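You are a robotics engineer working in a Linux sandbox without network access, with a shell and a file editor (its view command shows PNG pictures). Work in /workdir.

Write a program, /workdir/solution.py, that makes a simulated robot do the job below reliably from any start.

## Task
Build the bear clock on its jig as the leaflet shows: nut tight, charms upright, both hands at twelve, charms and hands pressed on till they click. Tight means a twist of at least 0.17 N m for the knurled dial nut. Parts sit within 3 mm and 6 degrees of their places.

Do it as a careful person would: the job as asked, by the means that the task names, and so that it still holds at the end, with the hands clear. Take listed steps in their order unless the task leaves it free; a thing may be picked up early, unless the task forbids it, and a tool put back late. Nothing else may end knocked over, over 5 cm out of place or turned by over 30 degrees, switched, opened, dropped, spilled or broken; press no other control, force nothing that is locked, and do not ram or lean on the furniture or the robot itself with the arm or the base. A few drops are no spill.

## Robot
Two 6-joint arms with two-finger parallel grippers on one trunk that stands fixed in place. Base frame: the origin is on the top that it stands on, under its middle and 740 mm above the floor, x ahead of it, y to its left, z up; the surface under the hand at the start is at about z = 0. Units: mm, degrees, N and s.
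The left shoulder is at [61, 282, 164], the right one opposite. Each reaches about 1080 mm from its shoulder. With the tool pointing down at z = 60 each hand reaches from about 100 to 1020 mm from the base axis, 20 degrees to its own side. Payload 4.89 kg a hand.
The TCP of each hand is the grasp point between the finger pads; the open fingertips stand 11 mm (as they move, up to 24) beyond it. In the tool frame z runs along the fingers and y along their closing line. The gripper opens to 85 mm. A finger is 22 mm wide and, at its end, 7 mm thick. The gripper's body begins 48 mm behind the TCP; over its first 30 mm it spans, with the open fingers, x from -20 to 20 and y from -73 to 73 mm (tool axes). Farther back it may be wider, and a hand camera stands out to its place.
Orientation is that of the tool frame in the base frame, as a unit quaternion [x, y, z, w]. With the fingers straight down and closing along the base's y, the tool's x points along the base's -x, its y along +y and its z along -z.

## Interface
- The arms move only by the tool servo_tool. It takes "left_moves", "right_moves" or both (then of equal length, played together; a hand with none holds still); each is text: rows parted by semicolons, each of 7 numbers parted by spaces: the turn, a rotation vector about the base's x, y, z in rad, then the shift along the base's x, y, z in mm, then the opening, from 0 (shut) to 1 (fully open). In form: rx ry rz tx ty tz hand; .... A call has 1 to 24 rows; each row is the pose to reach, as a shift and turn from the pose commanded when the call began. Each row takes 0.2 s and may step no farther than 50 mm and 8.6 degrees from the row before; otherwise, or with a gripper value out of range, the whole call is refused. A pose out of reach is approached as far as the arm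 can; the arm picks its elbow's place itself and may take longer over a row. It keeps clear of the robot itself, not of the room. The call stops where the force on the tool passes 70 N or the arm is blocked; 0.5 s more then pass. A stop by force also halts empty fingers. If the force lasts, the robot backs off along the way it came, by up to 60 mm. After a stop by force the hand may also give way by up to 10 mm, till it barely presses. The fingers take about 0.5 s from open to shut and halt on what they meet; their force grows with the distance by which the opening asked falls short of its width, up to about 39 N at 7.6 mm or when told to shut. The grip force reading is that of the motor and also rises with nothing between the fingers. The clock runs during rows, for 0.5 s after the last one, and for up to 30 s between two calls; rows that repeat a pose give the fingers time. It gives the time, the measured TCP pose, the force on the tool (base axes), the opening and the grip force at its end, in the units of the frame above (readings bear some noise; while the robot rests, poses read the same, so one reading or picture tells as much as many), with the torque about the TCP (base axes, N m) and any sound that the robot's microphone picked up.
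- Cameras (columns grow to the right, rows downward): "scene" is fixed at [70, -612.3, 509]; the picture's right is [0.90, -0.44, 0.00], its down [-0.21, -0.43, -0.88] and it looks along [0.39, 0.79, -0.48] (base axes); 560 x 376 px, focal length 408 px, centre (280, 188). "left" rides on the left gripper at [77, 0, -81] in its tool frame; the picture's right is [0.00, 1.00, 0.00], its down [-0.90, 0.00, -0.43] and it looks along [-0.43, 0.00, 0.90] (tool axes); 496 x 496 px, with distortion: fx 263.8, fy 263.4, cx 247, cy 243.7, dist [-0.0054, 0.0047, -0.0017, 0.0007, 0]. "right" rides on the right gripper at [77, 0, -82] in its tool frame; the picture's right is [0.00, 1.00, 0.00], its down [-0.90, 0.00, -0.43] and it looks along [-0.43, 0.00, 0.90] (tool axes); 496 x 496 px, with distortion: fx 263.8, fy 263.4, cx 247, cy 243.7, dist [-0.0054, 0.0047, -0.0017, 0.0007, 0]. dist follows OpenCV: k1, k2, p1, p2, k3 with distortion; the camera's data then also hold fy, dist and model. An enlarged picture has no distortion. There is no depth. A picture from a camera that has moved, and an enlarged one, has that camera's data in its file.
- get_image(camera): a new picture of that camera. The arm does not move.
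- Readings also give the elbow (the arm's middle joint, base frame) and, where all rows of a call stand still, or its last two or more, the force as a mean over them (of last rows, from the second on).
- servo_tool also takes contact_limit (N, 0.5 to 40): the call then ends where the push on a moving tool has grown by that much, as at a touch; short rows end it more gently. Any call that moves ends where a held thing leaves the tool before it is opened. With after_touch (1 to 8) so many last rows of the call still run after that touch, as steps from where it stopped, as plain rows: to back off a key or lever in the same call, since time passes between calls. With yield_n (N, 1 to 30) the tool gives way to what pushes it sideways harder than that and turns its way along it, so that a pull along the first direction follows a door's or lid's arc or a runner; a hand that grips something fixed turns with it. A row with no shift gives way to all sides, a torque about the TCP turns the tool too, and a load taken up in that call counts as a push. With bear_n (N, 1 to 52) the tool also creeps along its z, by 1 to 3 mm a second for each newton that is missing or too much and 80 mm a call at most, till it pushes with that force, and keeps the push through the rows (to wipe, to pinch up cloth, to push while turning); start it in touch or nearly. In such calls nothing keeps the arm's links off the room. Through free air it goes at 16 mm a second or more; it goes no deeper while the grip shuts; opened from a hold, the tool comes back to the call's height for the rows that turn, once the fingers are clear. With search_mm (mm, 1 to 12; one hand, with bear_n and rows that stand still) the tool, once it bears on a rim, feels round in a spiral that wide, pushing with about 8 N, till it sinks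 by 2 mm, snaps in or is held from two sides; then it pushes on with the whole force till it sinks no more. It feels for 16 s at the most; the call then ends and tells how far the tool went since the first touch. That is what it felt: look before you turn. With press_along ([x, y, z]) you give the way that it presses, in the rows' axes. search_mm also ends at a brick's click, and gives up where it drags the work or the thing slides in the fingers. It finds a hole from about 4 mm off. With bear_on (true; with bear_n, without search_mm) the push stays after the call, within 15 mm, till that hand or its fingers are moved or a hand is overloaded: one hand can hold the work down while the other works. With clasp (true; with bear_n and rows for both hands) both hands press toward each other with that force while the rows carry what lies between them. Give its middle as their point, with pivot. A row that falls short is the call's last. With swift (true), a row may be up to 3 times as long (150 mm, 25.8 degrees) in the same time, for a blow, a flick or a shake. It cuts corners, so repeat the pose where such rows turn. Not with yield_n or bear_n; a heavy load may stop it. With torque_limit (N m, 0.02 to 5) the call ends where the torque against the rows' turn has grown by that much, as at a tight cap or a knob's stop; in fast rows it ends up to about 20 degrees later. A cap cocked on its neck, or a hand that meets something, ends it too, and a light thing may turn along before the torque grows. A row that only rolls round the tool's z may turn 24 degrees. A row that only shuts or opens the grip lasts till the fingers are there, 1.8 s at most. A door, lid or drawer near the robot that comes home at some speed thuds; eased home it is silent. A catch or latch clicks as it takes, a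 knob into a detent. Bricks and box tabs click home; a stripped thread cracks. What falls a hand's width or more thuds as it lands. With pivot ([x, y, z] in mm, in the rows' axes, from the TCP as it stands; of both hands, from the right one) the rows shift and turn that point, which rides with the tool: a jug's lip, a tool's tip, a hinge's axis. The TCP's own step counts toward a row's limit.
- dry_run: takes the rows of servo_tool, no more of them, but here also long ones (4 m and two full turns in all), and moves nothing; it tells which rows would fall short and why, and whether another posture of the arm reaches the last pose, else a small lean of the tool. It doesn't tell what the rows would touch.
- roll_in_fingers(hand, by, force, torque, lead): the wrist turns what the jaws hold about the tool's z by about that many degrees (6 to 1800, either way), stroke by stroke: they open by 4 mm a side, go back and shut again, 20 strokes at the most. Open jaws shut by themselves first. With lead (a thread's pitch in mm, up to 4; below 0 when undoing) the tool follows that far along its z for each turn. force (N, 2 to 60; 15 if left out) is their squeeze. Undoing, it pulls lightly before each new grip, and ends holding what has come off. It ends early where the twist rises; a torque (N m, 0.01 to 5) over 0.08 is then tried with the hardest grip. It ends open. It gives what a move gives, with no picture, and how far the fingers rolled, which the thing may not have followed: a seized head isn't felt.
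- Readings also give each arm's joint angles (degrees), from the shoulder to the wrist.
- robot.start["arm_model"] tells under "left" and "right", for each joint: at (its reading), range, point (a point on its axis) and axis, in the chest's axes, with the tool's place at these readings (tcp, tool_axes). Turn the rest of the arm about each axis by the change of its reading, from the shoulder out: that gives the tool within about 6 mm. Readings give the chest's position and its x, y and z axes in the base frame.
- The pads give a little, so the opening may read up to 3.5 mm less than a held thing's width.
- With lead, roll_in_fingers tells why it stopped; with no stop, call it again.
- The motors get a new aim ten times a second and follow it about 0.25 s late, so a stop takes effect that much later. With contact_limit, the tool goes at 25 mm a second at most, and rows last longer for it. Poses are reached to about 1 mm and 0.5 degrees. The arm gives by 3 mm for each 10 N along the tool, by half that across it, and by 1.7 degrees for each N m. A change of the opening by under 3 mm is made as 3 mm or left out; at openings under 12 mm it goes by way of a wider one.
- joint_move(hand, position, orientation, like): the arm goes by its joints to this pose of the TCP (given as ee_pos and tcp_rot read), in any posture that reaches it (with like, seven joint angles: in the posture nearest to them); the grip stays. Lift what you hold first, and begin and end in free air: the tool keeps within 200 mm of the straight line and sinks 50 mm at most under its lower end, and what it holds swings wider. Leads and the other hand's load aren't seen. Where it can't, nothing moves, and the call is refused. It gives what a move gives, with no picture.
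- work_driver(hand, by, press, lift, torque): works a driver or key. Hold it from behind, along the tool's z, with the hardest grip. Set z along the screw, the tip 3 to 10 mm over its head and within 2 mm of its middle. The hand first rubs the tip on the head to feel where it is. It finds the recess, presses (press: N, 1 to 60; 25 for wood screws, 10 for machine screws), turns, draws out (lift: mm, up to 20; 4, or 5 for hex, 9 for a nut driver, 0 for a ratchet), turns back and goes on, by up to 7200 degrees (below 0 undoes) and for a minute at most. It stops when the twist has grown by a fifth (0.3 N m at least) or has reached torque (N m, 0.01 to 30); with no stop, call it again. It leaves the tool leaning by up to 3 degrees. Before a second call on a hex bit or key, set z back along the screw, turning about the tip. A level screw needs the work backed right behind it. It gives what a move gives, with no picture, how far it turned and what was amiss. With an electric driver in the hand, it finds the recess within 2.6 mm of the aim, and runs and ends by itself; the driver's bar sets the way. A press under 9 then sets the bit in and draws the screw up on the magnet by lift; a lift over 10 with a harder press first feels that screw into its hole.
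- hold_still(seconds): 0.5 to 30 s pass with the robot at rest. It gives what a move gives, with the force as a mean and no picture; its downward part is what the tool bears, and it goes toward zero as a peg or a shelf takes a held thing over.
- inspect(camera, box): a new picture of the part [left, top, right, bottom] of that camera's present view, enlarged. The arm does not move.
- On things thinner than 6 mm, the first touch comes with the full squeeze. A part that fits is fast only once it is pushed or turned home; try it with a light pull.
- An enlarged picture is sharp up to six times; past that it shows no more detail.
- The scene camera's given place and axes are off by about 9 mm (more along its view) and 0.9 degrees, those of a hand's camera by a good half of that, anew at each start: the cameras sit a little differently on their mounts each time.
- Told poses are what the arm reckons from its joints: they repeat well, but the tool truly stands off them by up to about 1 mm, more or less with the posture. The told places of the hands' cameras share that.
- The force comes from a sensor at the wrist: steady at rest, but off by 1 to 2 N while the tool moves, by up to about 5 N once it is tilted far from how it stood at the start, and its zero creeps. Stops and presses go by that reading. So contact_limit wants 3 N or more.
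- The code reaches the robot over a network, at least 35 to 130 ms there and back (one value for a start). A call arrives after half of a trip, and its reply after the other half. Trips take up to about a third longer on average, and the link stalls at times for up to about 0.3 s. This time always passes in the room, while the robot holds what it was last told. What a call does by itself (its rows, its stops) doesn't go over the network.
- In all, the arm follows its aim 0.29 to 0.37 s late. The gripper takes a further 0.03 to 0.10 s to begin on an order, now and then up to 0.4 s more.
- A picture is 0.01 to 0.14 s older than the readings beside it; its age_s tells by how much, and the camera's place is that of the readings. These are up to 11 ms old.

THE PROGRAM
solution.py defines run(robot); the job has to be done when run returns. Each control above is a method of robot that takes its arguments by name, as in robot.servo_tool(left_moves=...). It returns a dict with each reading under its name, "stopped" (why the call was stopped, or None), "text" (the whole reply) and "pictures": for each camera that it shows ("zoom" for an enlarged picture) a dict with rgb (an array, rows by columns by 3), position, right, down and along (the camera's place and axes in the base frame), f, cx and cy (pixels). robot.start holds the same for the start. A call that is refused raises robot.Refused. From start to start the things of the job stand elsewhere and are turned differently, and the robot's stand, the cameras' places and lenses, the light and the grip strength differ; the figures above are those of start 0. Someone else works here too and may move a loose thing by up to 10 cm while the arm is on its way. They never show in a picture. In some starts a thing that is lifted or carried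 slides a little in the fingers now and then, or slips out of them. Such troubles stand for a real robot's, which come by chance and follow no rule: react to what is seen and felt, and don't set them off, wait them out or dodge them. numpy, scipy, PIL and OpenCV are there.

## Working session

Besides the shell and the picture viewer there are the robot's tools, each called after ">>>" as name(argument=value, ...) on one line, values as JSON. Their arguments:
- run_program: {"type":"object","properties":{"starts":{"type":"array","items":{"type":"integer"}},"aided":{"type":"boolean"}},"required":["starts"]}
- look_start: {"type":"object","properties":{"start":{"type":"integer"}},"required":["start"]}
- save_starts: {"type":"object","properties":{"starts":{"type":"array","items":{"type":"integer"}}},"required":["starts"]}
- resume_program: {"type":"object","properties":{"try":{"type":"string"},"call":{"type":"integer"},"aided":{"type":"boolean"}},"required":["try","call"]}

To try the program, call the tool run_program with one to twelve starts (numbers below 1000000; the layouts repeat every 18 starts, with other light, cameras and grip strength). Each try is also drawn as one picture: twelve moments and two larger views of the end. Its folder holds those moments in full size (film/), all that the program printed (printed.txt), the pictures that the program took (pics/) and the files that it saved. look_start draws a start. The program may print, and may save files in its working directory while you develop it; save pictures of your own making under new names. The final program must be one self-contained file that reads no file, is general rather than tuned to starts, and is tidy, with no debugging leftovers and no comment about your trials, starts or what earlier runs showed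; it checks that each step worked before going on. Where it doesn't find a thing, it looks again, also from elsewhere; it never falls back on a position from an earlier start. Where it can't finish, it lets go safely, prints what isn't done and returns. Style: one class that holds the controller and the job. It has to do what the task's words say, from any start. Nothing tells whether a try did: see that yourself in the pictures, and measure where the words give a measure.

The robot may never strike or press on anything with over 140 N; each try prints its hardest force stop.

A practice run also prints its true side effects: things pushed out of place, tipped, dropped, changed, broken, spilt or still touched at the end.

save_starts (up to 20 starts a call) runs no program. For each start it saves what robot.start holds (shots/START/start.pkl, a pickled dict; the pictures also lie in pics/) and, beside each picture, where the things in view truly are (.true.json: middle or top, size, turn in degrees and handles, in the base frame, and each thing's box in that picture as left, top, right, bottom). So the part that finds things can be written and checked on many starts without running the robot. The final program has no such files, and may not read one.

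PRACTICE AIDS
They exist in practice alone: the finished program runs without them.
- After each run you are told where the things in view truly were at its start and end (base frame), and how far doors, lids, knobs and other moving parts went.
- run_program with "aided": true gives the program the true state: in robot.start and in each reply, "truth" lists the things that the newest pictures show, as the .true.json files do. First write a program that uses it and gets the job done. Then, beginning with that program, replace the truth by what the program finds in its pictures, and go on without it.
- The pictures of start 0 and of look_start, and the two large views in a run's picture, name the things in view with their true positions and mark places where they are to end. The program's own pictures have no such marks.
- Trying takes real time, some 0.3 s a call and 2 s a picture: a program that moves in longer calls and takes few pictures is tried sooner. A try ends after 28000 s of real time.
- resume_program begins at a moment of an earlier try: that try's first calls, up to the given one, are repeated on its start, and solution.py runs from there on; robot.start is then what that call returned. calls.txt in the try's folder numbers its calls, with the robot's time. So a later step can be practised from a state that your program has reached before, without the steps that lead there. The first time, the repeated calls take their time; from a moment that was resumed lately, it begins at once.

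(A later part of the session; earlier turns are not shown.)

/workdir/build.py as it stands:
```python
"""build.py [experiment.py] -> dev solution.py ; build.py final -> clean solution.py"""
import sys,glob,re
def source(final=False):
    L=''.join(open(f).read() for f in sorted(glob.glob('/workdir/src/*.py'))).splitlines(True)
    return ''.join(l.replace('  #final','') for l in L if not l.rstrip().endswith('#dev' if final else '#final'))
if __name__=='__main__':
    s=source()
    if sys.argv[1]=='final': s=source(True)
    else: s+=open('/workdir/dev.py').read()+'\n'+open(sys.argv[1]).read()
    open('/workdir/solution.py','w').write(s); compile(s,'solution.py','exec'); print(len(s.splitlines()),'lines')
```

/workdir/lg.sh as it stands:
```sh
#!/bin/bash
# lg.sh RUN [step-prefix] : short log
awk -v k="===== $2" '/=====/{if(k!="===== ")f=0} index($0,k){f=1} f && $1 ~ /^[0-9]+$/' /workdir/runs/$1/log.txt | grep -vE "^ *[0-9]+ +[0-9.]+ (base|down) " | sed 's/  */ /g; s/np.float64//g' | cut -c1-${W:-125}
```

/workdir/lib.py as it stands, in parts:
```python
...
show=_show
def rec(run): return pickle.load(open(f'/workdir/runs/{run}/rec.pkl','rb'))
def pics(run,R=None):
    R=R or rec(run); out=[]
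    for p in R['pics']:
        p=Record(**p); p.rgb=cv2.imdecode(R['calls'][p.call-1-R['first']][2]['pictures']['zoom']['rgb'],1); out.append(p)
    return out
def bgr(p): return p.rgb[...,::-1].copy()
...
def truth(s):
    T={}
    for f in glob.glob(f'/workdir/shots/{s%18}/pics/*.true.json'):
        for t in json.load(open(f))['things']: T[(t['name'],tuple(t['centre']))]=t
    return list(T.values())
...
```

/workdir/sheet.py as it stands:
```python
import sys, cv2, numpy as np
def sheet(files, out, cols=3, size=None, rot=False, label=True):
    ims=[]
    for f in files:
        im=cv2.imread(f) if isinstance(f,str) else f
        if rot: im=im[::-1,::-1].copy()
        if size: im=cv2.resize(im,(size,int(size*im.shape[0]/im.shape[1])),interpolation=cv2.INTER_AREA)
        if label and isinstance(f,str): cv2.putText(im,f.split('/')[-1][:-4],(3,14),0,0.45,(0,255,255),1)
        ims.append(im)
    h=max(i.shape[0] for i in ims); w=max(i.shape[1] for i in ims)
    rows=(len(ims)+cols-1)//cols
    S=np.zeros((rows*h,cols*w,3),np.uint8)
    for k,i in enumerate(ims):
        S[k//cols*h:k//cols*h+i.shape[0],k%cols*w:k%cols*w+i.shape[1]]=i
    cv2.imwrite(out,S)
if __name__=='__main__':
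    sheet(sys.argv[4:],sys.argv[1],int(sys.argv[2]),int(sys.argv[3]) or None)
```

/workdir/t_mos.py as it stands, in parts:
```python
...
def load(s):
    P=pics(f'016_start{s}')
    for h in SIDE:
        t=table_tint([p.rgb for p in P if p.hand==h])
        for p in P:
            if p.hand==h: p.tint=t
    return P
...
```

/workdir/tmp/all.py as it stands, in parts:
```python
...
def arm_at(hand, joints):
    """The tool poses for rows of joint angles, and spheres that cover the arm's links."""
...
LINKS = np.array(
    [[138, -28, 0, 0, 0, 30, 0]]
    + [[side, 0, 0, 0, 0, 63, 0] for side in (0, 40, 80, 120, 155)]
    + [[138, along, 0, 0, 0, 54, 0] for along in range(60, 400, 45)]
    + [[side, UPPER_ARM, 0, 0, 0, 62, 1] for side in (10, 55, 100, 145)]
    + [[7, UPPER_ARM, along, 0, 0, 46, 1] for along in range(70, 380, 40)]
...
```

```bash
cd /workdir; W=150 ./lg.sh 050_start114 "star at 11" | head -70
```

```text
 808 1327.0 ===== star at 11
 814 1337.8 examined star [427.4 337.55 10.49] 2 0.8 ('(428.5 340.1 0.1 yaw 18.5 tilt 0.0)', (0.1))
 814 1337.8 grip left True cost 1.49 dir 36 pitch 0.0 own 0.9
 819 1343.9 standoff 0.68 (429.1 340.5 0.0 yaw 18.5 tilt 0.0) [0.59 0.39 0. ]
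 822 1348.2 shut 29.2 29.14
 824 1354.4 TEST DROP [356.4 826.3 153.8]
 826 1357.8 MOVE FAILED left dropped 47.81 6.8 force: [-1.46, -1.95, -0.48]
 826 1357.8 RECOVER star [357. 827.1 153.6] None
 839 1375.8 examined star [513.81 792.04 11.18] 2 0.74 ('(514.7 794.2 -6.3 yaw 26.2 tilt 0.0)', (-6.3))
 839 1375.8 grip left False cost 10.98 dir -36 pitch 0.0 own 3.25
 844 1382.3 standoff 0.33 (513.9 794.1 -0.0 yaw 27.5 tilt 0.0) [-0.79 -0.1 -0. ]
 844 1382.3 RECOVER star [514.68 794.19 0. ] None
 856 1397.2 examined star [513.87 792.12 10.57] 2 0.73 ('(514.7 794.2 -6.5 yaw 26.2 tilt 0.0)', (-6.5))
 856 1397.2 grip left False cost 10.99 dir -36 pitch 0.0 own 3.25
 861 1403.6 standoff 0.3 (512.5 794.2 0.0 yaw 25.8 tilt 0.0) [-2.1 -0. 0. ]
 864 1408.2 shut 6.0 29.14
 866 1411.2 RECOVER star [514.65 794.17 0. ] None
 878 1426.1 examined star [513.99 791.98 10.49] 2 0.72 ('(514.5 794.0 -6.2 yaw 24.0 tilt 0.0)', (-6.2))
 878 1426.1 grip left False cost 13.99 dir -36 pitch 0.0 own 3.25
 883 1432.6 standoff 0.27 (515.5 793.9 -0.0 yaw 27.2 tilt 0.0) [ 0.97 -0.09 -0. ]
 886 1437.2 shut 6.0 29.14
 888 1440.4 RECOVER star [514.48 793.95 0. ] None
 900 1455.8 examined star [513.76 791.32 10.92] 2 0.75 ('(514.6 793.6 -6.4 yaw 25.5 tilt 0.0)', (-6.4))
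 900 1455.8 grip left False cost 16.99 dir -36 pitch 0.0 own 3.25
 905 1462.3 standoff 0.33 (513.7 793.7 -0.0 yaw 27.9 tilt 0.0) [-0.91 0.08 -0. ]
 908 1466.5 shut 6.0 29.14
 910 1469.5 RECOVER star [514.57 793.59 0. ] None
 922 1484.3 examined star [513.43 791.1 10.69] 2 0.74 ('(514.3 793.1 -6.3 yaw 26.2 tilt 0.0)', (-6.3))
 922 1484.3 grip left False cost 17.16 dir -12 pitch 0.0 own 9.51
 927 1490.2 standoff 0.35 (515.3 793.3 0.0 yaw 23.4 tilt 0.0) [0.97 0.23 0. ]
 930 1494.6 shut 6.0 30.44
 932 1497.6 RECOVER star [514.3 793.06 0. ] None
 944 1512.3 examined star [513.72 793.45 10.31] 2 0.7 ('(514.2 795.2 -6.1 yaw 25.5 tilt 0.0)', (-6.1))
 944 1512.3 grip left False cost 19.38 dir -36 pitch -10.0 own 0.9
 949 1518.8 standoff 0.24 (515.9 794.5 -0.0 yaw 28.4 tilt 0.0) [ 1.67 -0.72 -0. ]
 952 1523.1 shut 6.0 29.14
 954 1526.1 RECOVER star [514.23 795.19 0. ] None
 966 1540.9 examined star [513.8 793.93 10.79] 2 0.78 ('(514.7 795.8 -6.1 yaw 33.1 tilt 0.0)', (-6.1))
 966 1540.9 grip left False cost 19.2 dir -18 pitch 0.0 own 8.05
 971 1546.6 standoff 0.46 (516.3 796.0 0.0 yaw 33.1 tilt 0.0) [1.6 0.19 0. ]
 974 1551.0 shut 6.0 30.62
 976 1554.0 RECOVER star [514.74 795.81 0. ] None
 988 1568.6 examined star [514.52 794.76 10.29] 2 0.79 ('(515.2 796.4 -6.2 yaw 31.8 tilt 0.0)', (-6.2))
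 988 1568.6 grip left False cost 21.46 dir -36 pitch 0.0 own 1.75
 993 1575.2 standoff 0.33 (516.6 796.1 -0.0 yaw 34.0 tilt 0.0) [ 1.41 -0.28 -0. ]
 996 1579.5 shut 6.0 29.14
 998 1582.1 RECOVER star [515.23 796.38 0. ] None
1010 1596.8 examined star [514.23 793.35 11.5 ] 2 0.78 ('(515.2 795.7 -6.2 yaw 31.5 tilt 0.0)', (-6.2))
1010 1596.8 grip left False cost 24.47 dir -36 pitch 0.0 own 1.75
1015 1603.1 standoff 0.33 (516.7 795.3 -0.0 yaw 35.2 tilt 0.0) [ 1.59 -0.36 -0. ]
1018 1607.4 shut 6.0 29.14
1020 1610.1 RECOVER star [515.16 795.69 0. ] None
1032 1624.7 examined star [514.41 793.44 10.42] 2 0.78 ('(515.2 795.5 -6.4 yaw 31.2 tilt 0.0)', (-6.4))
1032 1624.7 grip left False cost 27.46 dir 144 pitch 20.0 own 0.0
1037 1632.5 standoff 0.43 (515.3 795.5 -0.0 yaw 31.6 tilt 0.0) [ 0.13 -0.01 -0. ]
1040 1636.9 shut 28.8 29.14
1043 1639.4 held 0.76 0.76 [-1.71 -0.56 5.31] [ 0. -0. -1.84]
1046 1651.6 set down [600. 470.29 0. ] short 0 lean 19.99 drop 0.0
1056 1666.4 examined star [599.99 468.31 10.96] 2 0.71 ('(601.3 470.5 -6.0 yaw 16.8 tilt 0.0)', (-6.0))
1056 1666.4 grip left True cost -18.45 dir 36 pitch 0.0 own 0.9
1061 1671.9 standoff 0.37 (600.2 468.1 -0.0 yaw 16.4 tilt 0.0) [-1.13 -2.39 -0. ]
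1061 1671.9 RECOVER star [601.28 470.46 0. ] None
```

```bash
cd /workdir; export OMP_NUM_THREADS=1; W=150 ./lg.sh 050_start117 "hour hand"; python3 c.py 050_start117 877 899 | cut -c1-210; cat v.py c.py; python3 v.py 050_start114 834 839 844
```

```text
 857 1440.3 ===== hour hand
 863 1449.8 examined hour hand [431.02 90.15 11.28] 2 0.91 ('(450.2 79.8 0.3 yaw 55.8 tilt 0.0)', (0.3))
 863 1449.8 grip right True cost 4.28 dir -90 pitch 0.0 own 3.4
 868 1456.2 standoff 0.88 (450.1 79.5 0.0 yaw 56.1 tilt 0.0) [-0.06 -0.34 0. ]
 871 1460.7 shut 15.9 15.93
 876 1470.8 held 0.93 0.93 [ 1.13 -0.11 -0.74] [ 0. -0. 1.15]
 883 1482.0 pushed 7 [-0.09 0.85 -0.73] [] False
 889 1487.2 seated hour hand 0.78 (-0.2 0.1 0.9 yaw 0.3 tilt 0.0)
 889 1487.2 PRESS ON
 893 1496.5 pushed 38 [ 0.21 0.85 -0.64] ['snap'] False
 899 1501.8 seated hour hand 0.7 (-0.2 0.1 2.0 yaw -0.6 tilt 0.0)
877 inspect r 1  None None None None  
878 servo_tool r 5 {'contact_limit': 6} 1473.0 [303.8, 359.8, 127.0] [0.0, 0.1, 0.3] 15.9  
879 servo_tool r 2  1474.1 [303.8, 359.7, 127.2] [0.4, -0.3, 0.0] 15.9  
880 servo_tool r 2  1475.2 [303.8, 359.8, 127.1] [0.4, -0.1, 0.5] 15.9  
881 servo_tool r 2  1476.3 [303.5, 358.7, 127.8] [0.4, 0.0, -0.2] 15.9  
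882 servo_tool r 2  1477.5 [303.6, 359.7, 127.0] [0.5, 0.3, 0.0] 15.9  
883 servo_tool r 19 {'contact_limit': 7} 1482.0 [303.5, 360.3, 109.1] [0.6, -0.1, 0.2] 15.9  
884 servo_tool r 2  1483.1 [303.4, 360.3, 109.1] [0.4, 0.4, 0.3] 21.9  
885 servo_tool r 4  1484.6 [303.2, 359.8, 148.8] [0.8, 0.2, -0.4] 21.9  
886 servo_tool r 2  1486.1 [303.2, 359.9, 148.6] [0.3, 0.2, 0.0] 84.9  
887 hold_still r 1 {'seconds': 0.5} 1487.2 [303.3, 359.8, 148.6] [0.7, 0.1, -0.5] 84.9  
888 inspect r 1  None None None None  
889 inspect r 1  None None None None  
890 servo_tool r 2  1489.1 [303.2, 359.9, 148.6] [0.7, 0.3, -0.3] 9.9  
891 servo_tool r 2  1490.2 [305.2, 358.6, 128.7] [0.5, 0.3, -0.2] 9.9  
892 servo_tool r 2  1491.3 [304.2, 359.1, 128.6] [0.9, -0.2, -0.1] 9.9  
893 servo_tool r 22 {'contact_limit': 38} 1496.5 [304.8, 360.2, 116.2] [-2.4, -7.0, 27.0] 3.6 snap 
894 servo_tool r 3  1497.8 [303.0, 359.2, 134.4] [0.8, 0.1, -3.8] 3.6  
895 servo_tool r 2  1499.6 [303.0, 359.2, 135.1] [0.3, 0.0, -0.5] 84.9  
896 servo_tool r 2  1500.7 [303.0, 359.2, 135.1] [0.2, 0.3, -0.2] 84.9  
897 hold_still r 1 {'seconds': 0.5} 1501.8 [303.0, 359.2, 135.1] [0.6, 0.4, -0.3] 84.9  
898 inspect r 1  None None None None  
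899 inspect r 1  None None None None  
"v.py run call... : sheet of the program's pictures"
from lib import *
P={p.call:p for p in pics(sys.argv[1])}
ims=[bgr(P[int(c)]) for c in sys.argv[2:]]
sheet(ims,'tmp/a.png',min(len(ims),4),360)
"c.py run from to : the calls"
import pickle,sys
R=pickle.load(open('/workdir/runs/%s/rec.pkl'%sys.argv[1],'rb'))
for i in range(int(sys.argv[2])-1,int(sys.argv[3])):
    n,a,r=R['calls'][i-R['first']]
    h=a.get('hand') or a.get('camera') or ('left' if 'left_moves' in a else 'right')
    if not isinstance(r,dict): print(i+1,n,r); continue
    print(i+1,n,h[0],a.get(h+'_moves','').count(';')+1,{k:v for k,v in a.items() if 'moves' not in k and k not in('camera','box')} or '',r.get('clock'),r.get(h+'_ee_pos'),r.get(h+'_ft_force'),r.get(h+'_gripper_width'),r.get('heard') or '',(r.get('stopped') or '')[:90])Traceback (most recent call last):
  File "/workdir/v.py", line 4, in <module>
    ims=[bgr(P[int(c)]) for c in sys.argv[2:]]
             ~^^^^^^^^
KeyError: 834
```

```bash
cd /workdir; W=135 ./lg.sh 050_start122 "star at 11" | head -48
```

```text
1054 1710.4 ===== star at 11
1060 1719.5 examined star [440.75 16.75 10.34] 2 0.73 ('(443.9 17.5 -6.8 yaw 39.6 tilt 0.0)', (-6.8))
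1060 1719.5 grip right True cost 1.4 dir 0 pitch 0.0 own 0.9
1065 1725.1 standoff 0.35 (444.4 18.5 0.0 yaw 38.7 tilt 0.0) [0.53 0.95 0. ]
1068 1729.3 shut 6.0 29.14
1070 1732.6 RECOVER star [443.89 17.51 0. ] None
1082 1747.9 examined star [442.02 21.08 10.17] 2 0.71 ('(443.0 19.6 -6.8 yaw 38.9 tilt 0.0)', (-6.8))
1082 1747.9 grip right True cost 1.79 dir -144 pitch 0.0 own 0.9
1087 1754.5 standoff 0.34 (444.0 22.0 -0.0 yaw 40.1 tilt 0.0) [ 0.96 2.43 -0. ]
1090 1758.8 shut 6.0 29.14
1092 1761.9 RECOVER star [443. 19.56 0. ] None
1104 1778.1 examined star [443.38 16.29 10.4 ] 2 0.7 ('(444.3 18.9 -6.3 yaw 38.9 tilt 0.0)', (-6.3))
1104 1778.1 grip right True cost 4.51 dir 36 pitch 0.0 own 0.9
1109 1783.8 standoff 0.35 (444.6 20.5 0.0 yaw 40.6 tilt 0.0) [0.32 1.51 0. ]
1112 1788.0 shut 6.0 29.14
1114 1791.1 RECOVER star [444.26 18.95 0. ] None
1126 1807.6 examined star [444.22 21.77 10.39] 2 0.71 ('(445.6 19.1 -6.5 yaw 38.6 tilt 0.0)', (-6.5))
1126 1807.6 grip right True cost 4.93 dir 0 pitch 0.0 own 0.9
1131 1814.5 standoff 0.25 (446.0 19.6 0.0 yaw 37.8 tilt 0.0) [0.46 0.47 0. ]
1134 1819.0 shut 6.0 29.14
1136 1822.1 RECOVER star [445.56 19.09 0. ] None
1148 1837.3 examined star [442.26 24.68 11.96] 2 0.7 ('(444.3 21.4 -6.9 yaw 39.2 tilt 0.0)', (-6.9))
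1148 1837.3 grip right True cost 4.51 dir -126 pitch 0.0 own 3.4
1153 1843.9 standoff 0.4 (443.8 23.7 -0.0 yaw 39.2 tilt 0.0) [-0.49 2.29 -0. ]
1156 1848.2 shut 6.0 30.62
1158 1851.2 RECOVER star [444.27 21.39 0. ] None
1170 1865.7 examined star [441.98 20.53 10.46] 2 0.71 ('(444.2 21.4 -6.6 yaw 39.1 tilt 0.0)', (-6.6))
1170 1865.7 grip right True cost 7.59 dir 54 pitch 0.0 own 3.4
1175 1872.2 standoff 0.39 (443.8 22.0 0.0 yaw 38.2 tilt 0.0) [-0.41 0.61 0. ]
1178 1876.5 shut 6.0 30.62
1180 1879.5 RECOVER star [444.22 21.44 0. ] None
1192 1896.0 examined star [443.29 23.17 10.35] 2 0.73 ('(444.3 21.7 -6.7 yaw 37.1 tilt 0.0)', (-6.7))
1192 1896.0 grip right True cost 7.67 dir 0 pitch 0.0 own 0.9
1197 1903.0 standoff 0.33 (444.9 22.0 0.0 yaw 36.3 tilt 0.0) [0.57 0.3 0. ]
1200 1907.3 shut 6.0 29.14
1202 1910.3 RECOVER star [444.34 21.66 0. ] None
1214 1925.7 examined star [441.7 26.81 10.72] 2 0.7 ('(443.2 23.9 -6.9 yaw 35.9 tilt 0.0)', (-6.9))
1214 1925.7 grip right True cost 7.79 dir 36 pitch 0.0 own 0.9
1219 1933.7 standoff 0.37 (443.3 24.9 0.0 yaw 38.0 tilt 0.0) [0.14 1.09 0. ]
1222 1938.2 shut 6.0 29.14
1224 1941.2 RECOVER star [443.21 23.85 0. ] None
1236 1956.5 examined star [443.35 25.45 10.38] 2 0.74 ('(444.5 23.9 -6.9 yaw 36.8 tilt 0.0)', (-6.9))
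1236 1956.5 grip right True cost 10.92 dir 0 pitch 0.0 own 0.9
1241 1963.5 standoff 0.35 (445.0 24.6 0.0 yaw 36.0 tilt 0.0) [0.51 0.71 0. ]
1244 1968.3 shut 6.0 29.14
1246 1971.4 RECOVER star [444.51 23.85 0. ] None
1258 1986.7 examined star [441.26 28.57 11.8 ] 2 0.7 ('(443.4 25.3 -6.8 yaw 37.3 tilt 0.0)', (-6.8))
1258 1986.7 grip right True cost 10.79 dir 36 pitch 0.0 own 0.9
```

```bash
cd /workdir; export OMP_NUM_THREADS=1; cat > t_press.py <<'E'
from lib import *
import collections
rows=[]
for d in sorted(sum([glob.glob(f'/workdir/runs/{r}_start*') for r in sys.argv[1:]],[])):
    R=pickle.load(open(d+'/rec.pkl','rb')); steps=[(int(l.split()[0]),l.split()[3]) for l in open(d+'/log.txt') if '=====' in l]
    C=R['calls']
    for i,(n,k,r) in enumerate(C):
        if k.get('contact_limit')==38:
            h='left' if 'left_moves' in k else 'right'; st=[b for a,b in steps if a<=i+R['first']][-1]
            rows.append((st,d[-12:],i+1,C[i-1][2][h+'_gripper_width'],r[h+'_gripper_width'],C[i+1][2][h+'_gripper_width'],r[h+'_ft_force'],C[i+1][2][h+'_ft_force'][2],r[h+'_ee_pos'][2],r.get('heard'),bool(r['stopped'])))
for r in sorted(rows): print(*r)
E
python3 t_press.py 049 050 | cut -c1-120; python3 - <<'E'
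from lib import *
print([p.call for p in pics('050_start114') if 826<p.call<860])
E
```

```text
bear 050_start114 397 6.4 3.2 6.0 [1.5, 0.4, 3.5] -0.3 112.1 None True
bear 050_start114 405 6.0 5.6 6.0 [-0.1, -0.6, 5.3] -0.2 111.9 None True
bear 050_start114 413 6.0 5.6 6.0 [0.3, 0.5, 4.6] 0.1 112.3 None True
bear 050_start114 423 5.6 6.0 5.6 [-0.7, 1.5, 3.6] -0.5 112.4 None True
bear 050_start114 471 6.4 4.0 6.0 [-1.4, -0.1, 2.6] -0.9 112.3 None True
bear 050_start114 483 6.0 7.6 6.0 [-0.8, -0.3, 2.9] -0.3 110.9 None True
bear 050_start114 498 6.0 6.0 6.0 [-1.3, -0.2, 3.5] -0.6 105.6 None True
bear 050_start114 506 6.0 5.6 5.6 [-1.2, -1.6, 3.1] -1.1 105.6 None True
bear 050_start114 521 5.6 5.6 5.6 [-1.6, -1.1, 3.8] -0.5 105.6 None True
bear 050_start114 529 5.6 4.8 5.6 [-1.8, -1.3, 3.8] -0.3 105.6 None True
heart 049_start137 480 6.1 6.1 6.1 [1.2, 0.5, 2.0] -0.9 105.4 snap True
heart 050_start115 641 6.7 4.9 5.2 [-1.5, -0.5, 2.4] -0.6 105.5 snap True
heart 050_start121 792 6.8 4.4 5.2 [-0.3, -0.7, 1.1] -1.3 105.4 snap True
hour 049_start113 704 8.4 9.4 8.4 [-3.7, -5.3, 28.4] 0.4 115.5 snap False
hour 049_start126 802 9.2 5.3 10.1 [1.4, -2.2, 1.3] -0.5 116.1 snap True
hour 049_start127 676 10.0 4.8 9.6 [2.0, -3.5, 1.6] 0.4 116.2 snap True
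hour 049_start128 736 7.9 8.8 7.9 [-2.8, -5.3, 26.6] -0.7 115.8 snap False
hour 049_start129 718 8.5 9.2 8.5 [-3.9, -5.0, 31.3] -0.3 115.9 snap False
hour 049_start130 883 8.1 9.2 8.1 [-3.0, -6.5, 27.1] -0.9 116.7 snap False
hour 049_start131 724 8.7 9.5 8.7 [-3.0, -5.8, 27.1] -0.3 115.5 snap False
hour 049_start132 700 8.1 9.2 8.1 [-3.7, -7.6, 36.1] 0.2 115.6 snap False
hour 049_start135 694 9.4 4.3 8.2 [-3.2, -6.4, 25.8] -0.4 115.6 snap False
hour 049_start136 706 8.7 9.7 8.7 [-3.7, -5.6, 26.2] -0.4 116.4 snap False
hour 049_start137 711 9.3 6.4 8.3 [-2.9, -8.1, 27.0] -0.3 116.6 snap False
hour 049_start143 875 8.0 8.8 8.0 [-3.0, -5.8, 26.2] 0.2 115.9 snap False
hour 050_start108 665 9.6 5.2 8.0 [-2.7, -7.4, 26.9] -0.9 115.4 snap False
hour 050_start109 882 8.4 9.6 8.4 [-4.0, -7.9, 29.0] 0.0 116.0 snap False
hour 050_start110 764 9.6 4.9 8.7 [-1.6, -3.5, 23.4] -0.8 115.4 snap False
hour 050_start112 1335 8.4 8.4 8.4 [1.3, 0.5, 2.6] -0.9 116.1 snap True
hour 050_start115 885 8.4 8.4 8.4 [-1.1, -0.9, 4.2] -0.8 116.5 snap True
hour 050_start117 893 9.9 3.6 3.6 [-2.4, -7.0, 27.0] -3.8 116.2 snap False
hour 050_start118 955 8.4 9.6 8.4 [-3.6, -5.4, 27.2] 0.3 115.6 snap False
hour 050_start120 737 8.4 9.2 8.4 [-3.4, -6.5, 26.7] -0.5 115.9 snap False
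hour 050_start121 980 8.8 9.2 8.8 [-4.2, -4.7, 25.1] 0.1 116.1 snap False
hour 050_start123 760 8.8 9.1 8.8 [-0.1, -4.2, 29.1] -0.2 116.0 snap False
minute 049_start113 746 5.6 6.3 5.6 [-4.0, -4.8, 27.9] -0.2 128.4 snap False
minute 049_start126 843 5.3 4.8 5.3 [1.7, -0.9, 3.2] 0.0 129.2 snap True
minute 049_start127 717 5.6 5.2 5.6 [-1.4, 0.8, 3.9] 0.8 129.1 snap True
minute 049_start128 776 6.8 1.6 6.8 [-0.3, -1.4, 26.2] -0.4 128.5 snap False
minute 049_start129 759 5.2 4.8 5.2 [-4.4, -3.2, 33.5] -0.3 128.9 snap False
minute 049_start130 921 5.6 5.6 5.6 [-3.1, -4.3, 29.7] -1.5 129.4 snap False
minute 049_start131 766 5.9 1.7 6.4 [-0.7, 0.0, 3.9] 0.3 128.7 snap True
minute 049_start132 741 5.6 5.2 5.6 [0.4, -2.8, 5.2] 0.0 129.0 snap True
minute 049_start135 734 4.7 5.9 5.1 [-2.5, -6.0, 28.3] -0.2 128.4 snap False
minute 049_start136 748 5.3 5.5 5.3 [-3.0, -5.4, 28.4] -0.7 129.1 snap False
minute 049_start137 753 5.8 6.1 5.8 [-2.9, -5.2, 28.8] -0.4 129.3 snap False
minute 049_start143 916 6.4 6.4 6.4 [-2.8, -3.4, 28.8] -0.4 128.9 snap False
minute 050_start108 701 6.0 6.8 6.0 [-3.0, -6.7, 29.3] -0.4 128.1 snap False
minute 050_start109 918 6.3 0.0 6.0 [-4.4, -8.5, 32.9] -0.4 128.4 snap False
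minute 050_start110 805 5.2 4.3 5.2 [-4.5, -6.0, 26.1] -1.1 128.0 snap False
minute 050_start112 1402 6.0 6.0 6.0 [1.5, -0.1, 2.5] -0.7 128.9 snap True
minute 050_start115 923 5.5 0.0 6.1 [-0.2, -0.9, 3.9] -0.8 129.0 snap True
minute 050_start117 930 6.3 2.4 5.7 [-1.6, -4.2, 34.6] -0.5 133.4 snap False
minute 050_start118 995 6.4 6.0 6.4 [-2.0, 1.8, 27.0] 0.0 128.4 snap False
minute 050_start120 777 5.6 6.0 5.6 [-2.9, -5.5, 26.8] -0.3 128.7 snap False
minute 050_start121 1020 6.8 14.0 6.4 [-3.7, -4.2, 27.6] 0.1 127.7 snap False
minute 050_start123 805 6.6 5.2 5.2 [-0.7, -2.0, 28.6] -0.1 128.9 snap False
star 049_start143 777 6.9 6.9 6.9 [-3.9, -8.6, 30.4] -1.1 105.6 snap False
[830, 833, 836, 839, 844, 847, 850, 853, 856]
```

```bash
cd /workdir; sed -n '/^def guess_poses/,/^def [a-z_]*(/p;/^def fit_part/,/^def [a-z_]*(/p;/^def blobs/,/^def [a-z_]*(/p' src/c_vision.py; grep -n "^def \|^[A-Z_]* =" src/c_vision.py; cat t_hard.py | head -40; cat lib.py
```

```text
def blobs(picture, kind, depth):
    """Outlines (pixels) of the patches of a kind's colour, for things about depth mm from the camera."""
    grain = picture.focal / depth
    soft = cv2.GaussianBlur(membership(picture, kind) * (1 - picture.robot), (0, 0), 0.6 * grain)
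    brush = cv2.getStructuringElement(cv2.MORPH_ELLIPSE, (2 * int(1.2 * grain + 0.5) + 1,) * 2)
    mask = cv2.morphologyEx((soft > 0.5).astype(np.uint8), cv2.MORPH_CLOSE, brush)
    outlines = []
    for outline in cv2.findContours(mask, cv2.RETR_EXTERNAL, cv2.CHAIN_APPROX_NONE)[0]:
        left, top, width, height = cv2.boundingRect(outline)
        if 2.2 * mask[top:top + height, left:left + width].sum() > cv2.contourArea(outline) > 60 * grain ** 2:
            outlines.append(outline[:, 0].astype(np.float32))
    return outlines


def silhouette(picture, layers, pose):
def fit_part(pictures, kind, pose, slack, axes=np.eye(4), by_colour=False):
    """Fits a part to the edges in the pictures; returns its pose and a merit up to 1.

    slack tells how far it may be off, along and about the axes. by_colour first draws a rough pose
    on to the patch of the part's colour, and counts the colour in the merit.
    """
    model, centring = KINDS[kind], shift(*KINDS[kind].middle)
    centring[:3, :3] = pose[:3, :3].T @ axes[:3, :3]
    back = inverse(centring)

    def centred(edges):
        return np.c_[apply(back, edges[:, :3]), edges[:, 3:] @ centring[:3, :3]]

    def coloured(picture, now):
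        if kind not in picture.fields:
            picture.fields[kind] = cv2.GaussianBlur(membership(picture, kind), (0, 0), 1.2)
        return picture.fields[kind], centred(contour_edges(picture, model, now @ back))

    def sharp(picture, now):
        facing = apply(inverse(now @ back), picture.camera[:3, 3])[2] > model.middle[2]
        edges = [contour_edges(picture, shape, now @ back) for shape in [model] + model.details * int(facing)]
        return picture.smooth, centred(np.vstack(edges + [model.front if facing else model.back]))

    now = pose @ centring
    if by_colour:
        now = fit_pose(pictures, now, coloured, (4, 2.5, 1.5), slack=np.divide(slack, [1, 1, 1, 20, 20, 1]))[0]
    now, merit, _ = fit_pose(pictures, now, sharp, (3.0, 2.0, 1.5, 0.9, 0.6, 0.4)[by_colour:], slack=slack)
    if by_colour:
        shown = np.concatenate([picture.fields[kind][silhouette(picture, model.layers, now @ back) > 0] for picture in pictures])
        merit *= ramp(shown.sum() / max(1, len(shown)), 0.1, 0.45)
    return now @ back, merit


def attitudes(period):
def guess_poses(views, kind, near):
    """Poses of a part with how badly its hull then misses the patches (mm); views are (picture, outline)."""
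    directions, reaches = [], []
    for picture, outline in views:
        eye = picture.camera[:3, 3]
        sight = unit(near - eye)
        across = unit(np.cross(sight, picture.camera[:3, 0]))
        lines = rays(picture, outline)
        directions.append(ring(1, 24) @ [across, np.cross(sight, across)])
        reaches.append(((eye + lines * ((near - eye) @ sight) / (lines @ sight)[:, None] - near) @ directions[-1].T).max(0))
    directions, model = np.vstack(directions), KINDS[kind]
    turns = attitudes(model.period)
    missing = np.concatenate(reaches) - (model.corners - model.middle).dot(np.einsum("nij,ki->njk", turns, directions)).max(0)
    offsets = missing @ np.linalg.pinv(directions, 0.05).T
    poses = np.tile(np.eye(4), (len(turns), 1, 1))
    poses[:, :3, :3], poses[:, :3, 3] = turns, near + offsets - turns @ model.middle
    return poses, np.abs(missing - offsets @ directions.T).mean(1)
5:def camera_pose(shown):
12:def project(picture, points, camera=None):
18:def rays(picture, pixels):
23:def on_plane(picture, pixels, height):
28:def log_colours(rgb, blur=0.8):
35:def table_tint(images):
45:def colours(rgb, tint):
53:def ramp(values, zero, one):
57:def sample(image, pixels, outside=0):
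63:def paint(mask, pixels, value=1):
67:def robot_mask(picture):
87:CELL = 4.0
90:def pale_wood(picture, least=0.05, full=0.12):
95:def board_wood(picture):
99:def dark_wood(picture):
104:def paper(picture):
109:def match_plan(pictures, colour, plan, height, yaws, avoid=()):
140:def find_edges(picture, field, edges, pose, camera, reach):
164:def fit_pose(pictures, pose, evidence, reaches, free=FREE, calibrate=False, slack=None):
213:def printed(edges):
218:def best_quarter(pictures, pose, edges):
224:def lean_dial(pictures, pose):
238:def search(pictures, colour, plan, edges, height, yaws, avoid=(), loose=False, calibrate=False):
259:def membership(picture, kind):
278:def blobs(picture, kind, depth):
292:def silhouette(picture, layers, pose):
301:def contour_edges(picture, shape, pose):
309:def fit_part(pictures, kind, pose, slack, axes=np.eye(4), by_colour=False):
342:def attitudes(period):
349:def guess_poses(views, kind, near):
from lib import *
from collections import Counter
def restore(run,call):
    R=rec(run); b=offline(R['start']); st=pickle.load(open(f'runs/{run}/state_{call}.pkl','rb')); st.pop('where',0); vars(b).update(st)
    b.state=[c[2] for c in R['calls'][:call-R['first']] if 'left_ee_pos' in c[2]][-1]; b.room['mast']=MAST; b.bench=pickle.load(open(f'runs/{run}/bench.pkl','rb')); return b
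def exam(run,b,kind,call):
    P=[p for p in develop(run) if p.call<=call][-2:]; views=[]
    for p in P:
        s=sorted(b.sightings(p,kind),key=lambda s:np.linalg.norm(s.place-p.target)); views+=[(p,s[0].outline)] if s else []
    pose,m=b.recognise(kind,P,views,P[-1].target); g=b.floating(kind,pose)
    return Record(kind=kind,pose=shift(z=-g*(g<2.5))@pose,pictures=P,relayed=False)
if __name__=='__main__':
  if not os.path.exists('tmp/hard.pkl'):
    C=[]
    for run,st,kind,call in (('024_start7',398,'bear',442),('024_start17',510,'heart',539),('024_start5',526,'star',532)):
        b=restore(run,st); p=exam(run,b,kind,call); p.pictures=[]; C.append((run,st,p))
    pickle.dump(C,open('tmp/hard.pkl','wb'))
  for run,st,part in pickle.load(open('tmp/hard.pkl','rb')):
    b=restore(run,st); print(run,part.kind,show(part.pose),part.pose[:3,2].round(2)); m=KINDS[part.kind]
    for ign in (['clutter'],['clutter','dial','mounted']):
      bodies=b.obstacles(ign)
      for roll,off in ((0,0),(0,6),(15,0),(15,6),(30,0),(30,6)):
        res=Counter()
        for sr,so in {(roll,off),(-roll,off),(roll,-off),(-roll,-off)}:
          G=[g for g in m.grips if (part.pose@g.pose)[2,2]<-.3]
          for w in {round(g.width) for g in G}:
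            H=[g for g in G if round(g.width)==w]; tip=shift(z=fingertip(w)-4)
            T=np.array([part.pose@g.pose@tip@turn('x',sr)@shift(so)@inverse(tip) for g in H])
            ok=np.minimum(*(b.gripper_gaps(T,w+e,bodies) for e in (0,PLAY)))>.9
            res['free']+=ok.sum()
            for h in SIDE:
              if ok.any():
                c=np.min([b.clearance(h,joints_for(h,T[ok]@shift(z=-d)),bodies,w+PLAY,NO_LOAD) for d in (0,40)],0)>.7
                res[h]+=c.sum()
                if c.any(): res[h+' lean']=min(res[h+' lean'] or 99,int(np.degrees(np.arccos(-T[ok][c][:,2,2].min())))+1)
        print('  ',len(ign),roll,off,{k:int(v) for k,v in res.items()})
"offline access: from lib import * gives the program's names and loaders"
import sys,pickle,glob,json,time,os
sys.path.insert(0,'/workdir')
import build
exec(compile(build.source()+open('/workdir/dev.py').read(),'/workdir/tmp/all.py','exec'))
open('/workdir/tmp/all.py','w').write(build.source()+open('/workdir/dev.py').read())
from sheet import sheet
from scipy.optimize import least_squares
show=_show
def rec(run): return pickle.load(open(f'/workdir/runs/{run}/rec.pkl','rb'))
def pics(run,R=None):
    R=R or rec(run); out=[]
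    for p in R['pics']:
        p=Record(**p); p.rgb=cv2.imdecode(R['calls'][p.call-1-R['first']][2]['pictures']['zoom']['rgb'],1); out.append(p)
    return out
def bgr(p): return p.rgb[...,::-1].copy()
class Fake:
    class Refused(Exception): pass
    def __init__(s,start): s.start=start; s.n=0
def offline(start):
    b=ClockBuilder(Fake(start)); b.note=lambda *a:print(*a); return b
def truth(s):
    T={}
    for f in glob.glob(f'/workdir/shots/{s%18}/pics/*.true.json'):
        for t in json.load(open(f))['things']: T[(t['name'],tuple(t['centre']))]=t
    return list(T.values())
def develop(run,tints=None):
    R=rec(run); P=pics(run,R)
    tints={h:table_tint([R['start']['pictures'][h]['rgb']]+[p.rgb for p in P if p.hand==h][:8]) for h in SIDE}
    for p in P:
        if not hasattr(p,'joints'): p.joints={p.hand:joints_for(p.hand,p.tool)[0],OTHER[p.hand]:PARKED}
        p.colours=colours(p.rgb,getattr(p,'tint',tints[p.hand])); p.smooth=cv2.GaussianBlur(p.rgb.astype(np.float32),(0,0),0.8); p.robot=robot_mask(p); p.fields={}
    return P
def overlay(p,pts,im=None,col=(0,255,0)):
    im=bgr(p) if im is None else im
    for u in project(p,pts):
        if abs(u).max()<3000: cv2.circle(im,(int(round(u[0])),int(round(u[1]))),1,col,-1)
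    return im
def bycall(run):
    return {p.call:p for p in develop(run)}
def drawfit(p,kind,T,im=None,col=(0,255,0)):
    m=KINDS[kind]; return overlay(p,apply(T,np.vstack([contour_edges(p,s,T)[:,:3] for s in [m]+m.details]+[m.front[:,:3]])),im,col)
```

```bash
cd /workdir; export OMP_NUM_THREADS=1; W=130 ./lg.sh 050_start114 "bear at 6";  W=130 ./lg.sh 050_start114 "bear at 9" | head -40; python3 - <<'E'
from lib import *
P={p.call:p for p in pics('050_start114')}; Q={p.call:p for p in pics('050_start122')}
print([c for c in P if 340<c<430])
sheet([bgr(P[836]),bgr(P[839]),bgr(P[844]),bgr(Q[1060])],'tmp/a.png',4,320)
E
```

```text
 313 622.2 ===== bear at 6
 319 631.6 examined bear [138.93 508.63 11.21] 2 0.83 ('(145.8 510.2 2.5 yaw -153.1 tilt 30.7)', (0.2))
 319 631.6 grip left False cost 21.96 dir 180 pitch 60.0 own 5.55
 324 636.2 standoff 0.77 (146.1 509.9 2.3 yaw -152.6 tilt 30.7) [ 0.32 -0.25 -0. ]
 327 640.5 shut 25.2 25.48
 330 643.1 held 0.82 0.82 [-0.42 -0.1 -0.24] [ 0. -0. 0.78]
 332 649.4 set down [600. 570.29 0. ] short 0 lean 60.0 drop 0.0
 342 663.4 examined bear [598.69 570.32 11.7 ] 2 0.81 ('(599.8 570.6 0.3 yaw 95.6 tilt 0.0)', (0.3))
 342 663.4 grip left True cost -16.09 dir -60 pitch 0.0 own 3.4
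 347 669.6 standoff 0.83 (599.6 571.2 -0.0 yaw 95.6 tilt 0.0) [-0.16 0.63 -0. ]
 350 674.6 shut 34.8 34.92
 352 681.3 TEST DROP [301.2 796.4 222.6]
 354 684.5 MOVE FAILED left dropped 162.14 51.54 force: [-0.56, -1.0, 1.07]
 354 684.5 RECOVER bear [301.4 796.3 222.6] None
 367 699.3 examined bear [330.68 773.48 82.27] 2 0.61 ('(330.3 771.5 64.3 yaw 50.2 tilt 0.0)', (0.0))
 367 699.3 grip left True cost 2.02 dir 180 pitch 0.0 own 0.9
 373 710.5 standoff 0.67 (330.2 770.9 64.2 yaw 50.2 tilt 0.0) [-0.11 -0.63 -0. ]
 376 714.9 shut 25.2 25.48
 380 722.5 held 0.62 0.62 [-0.06 -0.68 -0.63] [-0. -0. -0.82]
 387 733.9 pushed 22 [-0.7 0.16 0.65] [] True
 388 737.1 pushed 32 [-1.4 1.06 0.75] [] True
 393 741.0 seated bear 0.49 (0.1 -0.9 2.4 yaw 1.0 tilt 0.0)
 393 741.0 PRESS ON
 397 748.6 pushed 38 [0.4 0.8 6.92] [] True
 402 752.0 seated bear 0.4 False
 402 752.0 PRESS ON
 405 758.8 pushed 38 [-1.06 0.46 6.89] [] True
 410 762.2 seated bear 0.4 False
 410 762.2 PRESS ON
 413 769.1 pushed 38 [-0.21 0.89 7.37] [] True
 418 772.5 seated bear 0.4 False
 418 772.5 PRESS ON
 423 781.4 pushed 38 [-0.04 0.32 7.4 ] [] True
 428 784.8 seated bear 0.4 False
 428 784.8 RECOVER bear [169.78 807.64 63.8 ] None
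 440 801.2 examined bear [167.25 810.77 81.91] 2 0.57 ('(165.2 810.1 64.7 yaw -87.6 tilt 0.0)', (0.4))
 443 806.4 examined bear [166.54 808.36 83.1 ] 3 0.56 ('(165.2 810.1 64.6 yaw -87.7 tilt 0.0)', (0.3))
 443 806.4 grip left True cost 0.93 dir 180 pitch 0.0 own 0.9
 448 812.1 standoff 0.62 (165.3 810.3 64.3 yaw -87.7 tilt 0.0) [0.16 0.24 0. ]
 451 816.3 shut 25.6 25.48
 455 820.0 held 0.64 0.64 [ 0.47 -0.74 0.42] [-0.21 -0.97 -1.84]
 462 831.2 pushed 22 [0.51 0.21 0.25] [] True
 463 834.6 pushed 32 [0.11 0.51 0.15] [] True
 468 838.5 seated bear 0.67 (-0.1 -0.0 0.4 yaw -0.8 tilt 0.0)
 468 838.5 PRESS ON
 471 844.9 pushed 38 [-0.27 1.33 7.31] [] True
 476 848.5 seated bear 0.64 (0.0 0.8 0.5 yaw -0.7 tilt 0.0)
 476 848.5 PRESS ON
 483 859.9 pushed 38 [-0.33 0.94 6.08] [] True
 488 863.5 seated bear 0.65 (-0.2 0.6 0.4 yaw -0.6 tilt 0.0)
 488 863.5 SECURE bear 2 3
 488 863.5 grip left True cost -8.19 dir 180 pitch 0.0 own 1.75
 495 869.5 seated bear 0.75 (-0.1 0.0 0.1 yaw -0.7 tilt 0.0)
 495 869.5 PRESS ON
 498 877.1 pushed 38 [0.1 0.55 0.59] [] True
 503 880.9 seated bear 0.79 (-0.1 0.0 0.1 yaw -0.7 tilt 0.0)
 503 880.9 PRESS ON
 506 888.5 pushed 38 [0.49 0.37 0.53] [] True
 511 892.2 seated bear 0.76 (-0.1 0.0 0.1 yaw -0.7 tilt 0.0)
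 511 892.2 SECURE bear 2 3
 511 892.2 grip left True cost -9.07 dir 180 pitch 0.0 own 0.9
 518 898.3 seated bear 0.81 (-0.1 -0.0 0.1 yaw 0.2 tilt 0.0)
 518 898.3 PRESS ON
 521 906.0 pushed 38 [-0.16 -0.05 0.44] [] True
 526 909.7 seated bear 0.83 (-0.0 -0.0 0.1 yaw 0.2 tilt 0.0)
 526 909.7 PRESS ON
 529 917.5 pushed 38 [0.41 0.16 0.4 ] [] True
 534 921.1 seated bear 0.79 (-0.0 0.0 0.2 yaw 0.2 tilt 0.0)
 534 921.1 ===== bear at 9
 543 944.4 examined bear [193.25 404.47 11.3 ] 2 0.79 ('(192.3 402.6 1.3 yaw -73.3 tilt 0.0)', (1.3))
 543 944.4 grip right False cost 9.67 dir 0 pitch 20.0 own 0.0
 549 955.0 standoff 0.84 (191.8 402.8 0.0 yaw -73.3 tilt 0.0) [-0.54 0.15 0. ]
 552 959.2 shut 25.6 25.48
 555 961.7 held 0.84 0.84 [0.24 0.05 0.04] [-0. -0. 0.18]
 557 970.1 set down [540. 310.29 0. ] short 0 lean 20.0 drop 0.0
 567 983.0 examined bear [541.18 310.34 11.29] 2 0.84 ('(541.1 310.4 0.2 yaw 148.9 tilt 0.0)', (0.2))
 567 983.0 grip left True cost -15.85 dir 180 pitch 0.0 own 0.9
 575 1002.0 standoff 0.8 (542.1 309.9 -0.0 yaw 148.7 tilt 0.0) [ 1.04 -0.57 -0. ]
 578 1006.2 shut 25.6 25.48
 582 1013.5 held 0.81 0.81 [ 1.25 -0.37 0.09] [ 0. -0. -0.35]
 589 1024.0 pushed 22 [ 0.09 -0.13 0.31] ['snap'] True
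 594 1027.8 seated bear 0.81 (-0.0 0.0 0.1 yaw 0.5 tilt 0.0)
[342, 347, 358, 361, 364, 367, 373, 380, 381, 392, 393, 401, 402, 409, 410, 417, 418, 427, 428]
```

View /workdir/tmp/a.png

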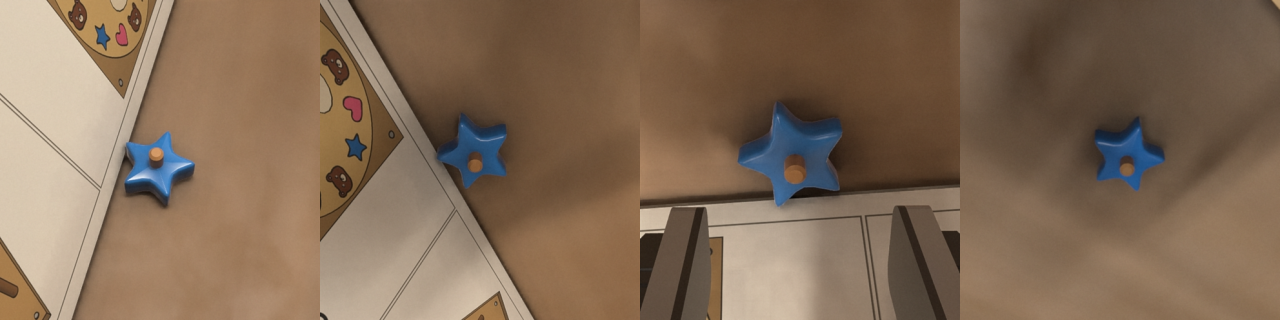

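```bash
cd /workdir; export OMP_NUM_THREADS=1; awk '$1>=495 && $1<=540' runs/050_start109/log.txt | grep -v " base \| down " | cut -c1-230; python3 c.py 050_start109 515 523 | cut -c1-260; python3 - <<'E'
from lib import *
R=rec('050_start109')
for i in (517,518,519,520):
    r=R['calls'][i-1][2]
    if 'left_ee_pos' in r: print(i,r['left_joint angles'],r['right_joint angles'],r['stopped'])
P={p.call:p for p in pics('050_start114')}
sheet([bgr(P[364]),bgr(P[367]),bgr(P[380]),bgr(P[402])],'tmp/a.png',4,320)
E
```

```text
 497  887.5 examined heart [403.79 197.12  92.  ] 0 0.0 False
 504  895.8 examined heart [530.16  97.73  10.16] 2 0.68 ('(536.8 89.8 10.7 yaw 41.8 tilt 86.4)', np.float64(-0.6))
 504  895.8 grip right False cost 13.88 dir -90 pitch 80.0 own 2.5
 510  906.0 standoff 0.73 (537.0 90.1 11.3 yaw 42.2 tilt 86.4) [ 0.17  0.29 -0.  ]
 513  910.4 shut 27.6 29.01
 516  913.0 held 0.72 0.78 [-0.46  0.76  0.68] [ 0.07 -3.24  1.35]
 527  933.7 examined heart [538.06 176.27  11.79] 2 0.67 ('(540.8 163.8 11.7 yaw -4.4 tilt 90.3)', np.float64(-0.2))
 527  933.7 grip right False cost 13.85 dir -90 pitch 80.0 own 2.5
 532  940.8 standoff 0.78 (541.1 164.6 11.9 yaw -2.5 tilt 90.3) [0.29 0.77 0.  ]
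 535  945.2 shut 27.6 29.01
 538  947.8 held 0.82 0.82 [-1.18  0.66  1.12] [ 0.   -0.   -0.04]
515 hold_still r 1 {'seconds': 0.5} 913.0 [523.1, 102.5, 82.0] [-0.1, -0.8, -0.4] 27.6  
516 inspect r 1  None None None None  
517 servo_tool r 20  918.1 [538.9, 163.8, 66.8] [0.3, 0.0, -1.6] 27.6  
518 servo_tool r 2  919.3 [539.1, 163.6, 27.8] [0.4, 0.1, -1.2] 27.6  
519 servo_tool r 8 {'contact_limit': 3.5} 922.5 [540.8, 163.3, 37.3] [0.5, 0.1, -1.7] 27.6  stopped in row 8 (right hand): the arm was blocked (forearm on something outside); the com
520 servo_tool r 2  923.9 [540.7, 163.3, 37.2] [0.6, 0.2, -1.4] 33.9  
521 servo_tool r 3  925.3 [538.9, 127.5, 48.0] [0.5, 0.2, -1.9] 34.5  
522 servo_tool r 5  927.0 [524.1, 69.6, 73.8] [0.5, 0.2, -1.4] 33.9  
523 hold_still r 1 {'seconds': 0.5} 928.1 [524.1, 69.6, 73.8] [0.3, 0.4, -1.3] 33.9  
517 [89.6, -21.8, 0.0, 56.8, 34.5, 89.8, -0.5] [24.7, 47.5, 0.0, 102.2, 189.4, 36.1, 135.5] None
518 [89.6, -21.8, 0.0, 56.8, 34.5, 89.8, -0.4] [24.6, 52.5, 0.0, 101.1, 193.8, 35.7, 135.9] None
519 [89.6, -21.8, 0.0, 56.8, 34.5, 89.8, -0.5] [24.6, 51.5, 0.0, 101.2, 193.0, 35.7, 135.6] stopped in row 8 (right hand): the arm was blocked (forearm on something outside); the commanded pose is now the measured one
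520 [89.6, -21.8, 0.0, 56.8, 34.5, 89.8, -0.5] [24.6, 51.5, 0.0, 101.2, 193.1, 35.6, 135.7] None
```

View /workdir/tmp/a.png

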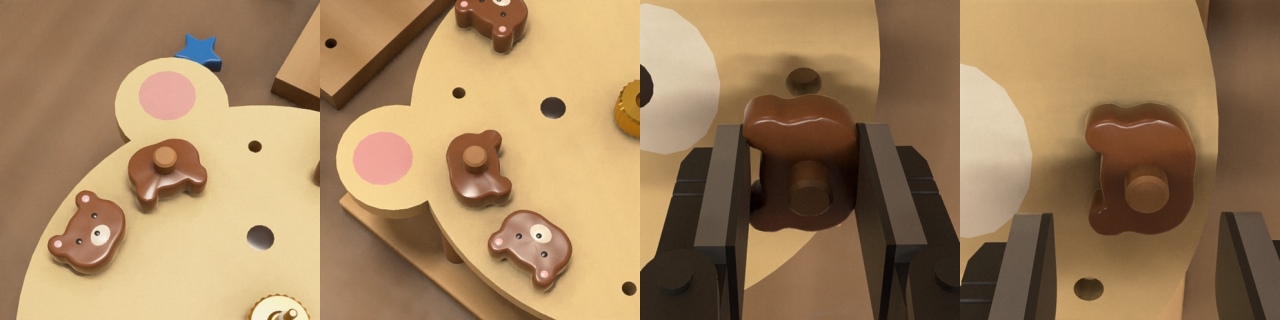

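```bash
cd /workdir; export OMP_NUM_THREADS=1; python3 - <<'E'
from lib import *
R=rec('050_start109')
q=np.array([24.6, 52.5, 101.1, 193.8, 35.7, 135.9])
T,L=arm_at('right',q); L=L[0]
for p,l in zip(L,LINKS):
    if p[2]-l[5]<45: print(p.round(),l,round(p[2]-l[5],1))
print(show(T[0]), T[0][:3,2])
print(R['calls'][518][2]['text'][-900:]); print(R['calls'][518][1])
for t in truth(109): 
    if t['centre'][1]<-150: print(t['name'],t['centre'],t.get('size'))
E
awk '$1>=516 && $1<=523' runs/050_start109/log.txt | cut -c1-200
```

```text
[ 529. -216.   72.] [-10. 425. 392.   0.   0.  46.   2.] 25.6
[ 513. -180.   72.] [ 30. 425. 392.   0.   0.  46.   2.] 25.6
[ 496. -143.   72.] [ 70. 425. 392.   0.   0.  46.   2.] 25.6
[ 479. -107.   72.] [110. 425. 392.   0.   0.  46.   2.] 25.6
[462. -88.  65.] [134. 425. 392. -10.   0.  46.   2.] 19.2
[490. -76.  91.] [134. 425. 392.  30.   0.  46.   2.] 45.0
[539.  54.  83.] [134. 425. 392. 100. 120.  45.   3.] 37.7
[539.  76.  72.] [134. 425. 392. 100. 145.  45.   3.] 26.5
(539.8 163.2 28.3 yaw -90.5 tilt 116.5) [ 0.    0.9  -0.45]
left_ft_force: [0.6, -0.6, -0.7]
left_torque: [0.1, 0.08, -0.02]
left_gripper_width: 32.4
left_grip_force: 0.1
left_joint angles: [89.6, -21.8, 0.0, 56.8, 34.5, 89.8, -0.5]
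left_elbow: [52.1, 578.0, 559.1]
right_ee_pos: [540.8, 163.3, 37.3]
right_tcp_rot: [0.6, 0.602, 0.376, -0.37]
right_ft_force: [0.5, 0.1, -1.7]
right_torque: [0.31, 0.09, 0.06]
right_gripper_width: 27.6
right_grip_force: 29.3
right_joint angles: [24.6, 51.5, 0.0, 101.2, 193.0, 35.7, 135.6]
right_elbow: [359.1, -275.1, 429.0]
right joints allow a turn about the tool's z of: [40.0, -310.0]
the right forearm leant on something, up to 72 N
chest position: [0.0, 0.0, 163.9]
chest axes: [[1.0, 0.0, 0.0], [0.0, 1.0, 0.0], [0.0, 0.0, 1.0]]
hardest press of base, trunk or arm so far: 69 N
stops so far: 1
stopped in row 8 (right hand): the arm was blocked (forearm on something outside); the commanded pose is now the measured one
{'right_moves': '-0.00050 0.00039 0.00003 0.01731 -0.02994 -1.13626 0.00000;-0.00099 0.00079 0.00007 0.03463 -0.05988 -2.27252 0.00000;-0.00149 0.00118 0.00010 0.05194 -0.08982 -3.40878 0.00000;-0.00198 0.00157 0.00014 0.06926 -0.11976 -4.54504 0.00000;-0.00248 0.00197 0.00017 0.08657 -0.14971 -5.68130 0.00000;-0.00297 0.00236 0.00021 0.10389 -0.17965 -6.81756 0.00000;-0.00347 0.00276 0.00024 0.12120 -0.20959 -7.95381 0.00000;-0.00397 0.00315 0.00028 0.13852 -0.23953 -9.09007 0.00000', 'contact_limit': 3.5}
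pegged star [292.0, -186.0, 9.0] [31.0, 29.0, 17.0]
pegged star [340.0, -213.0, 9.0] [31.0, 29.0, 17.0]
 516  913.0 held 0.72 0.78 [-0.46  0.76  0.68] [ 0.07 -3.24  1.35]
 517  918.1 set down [540.   180.31   0.  ] short 20 lean 83.24 drop 0.0
```

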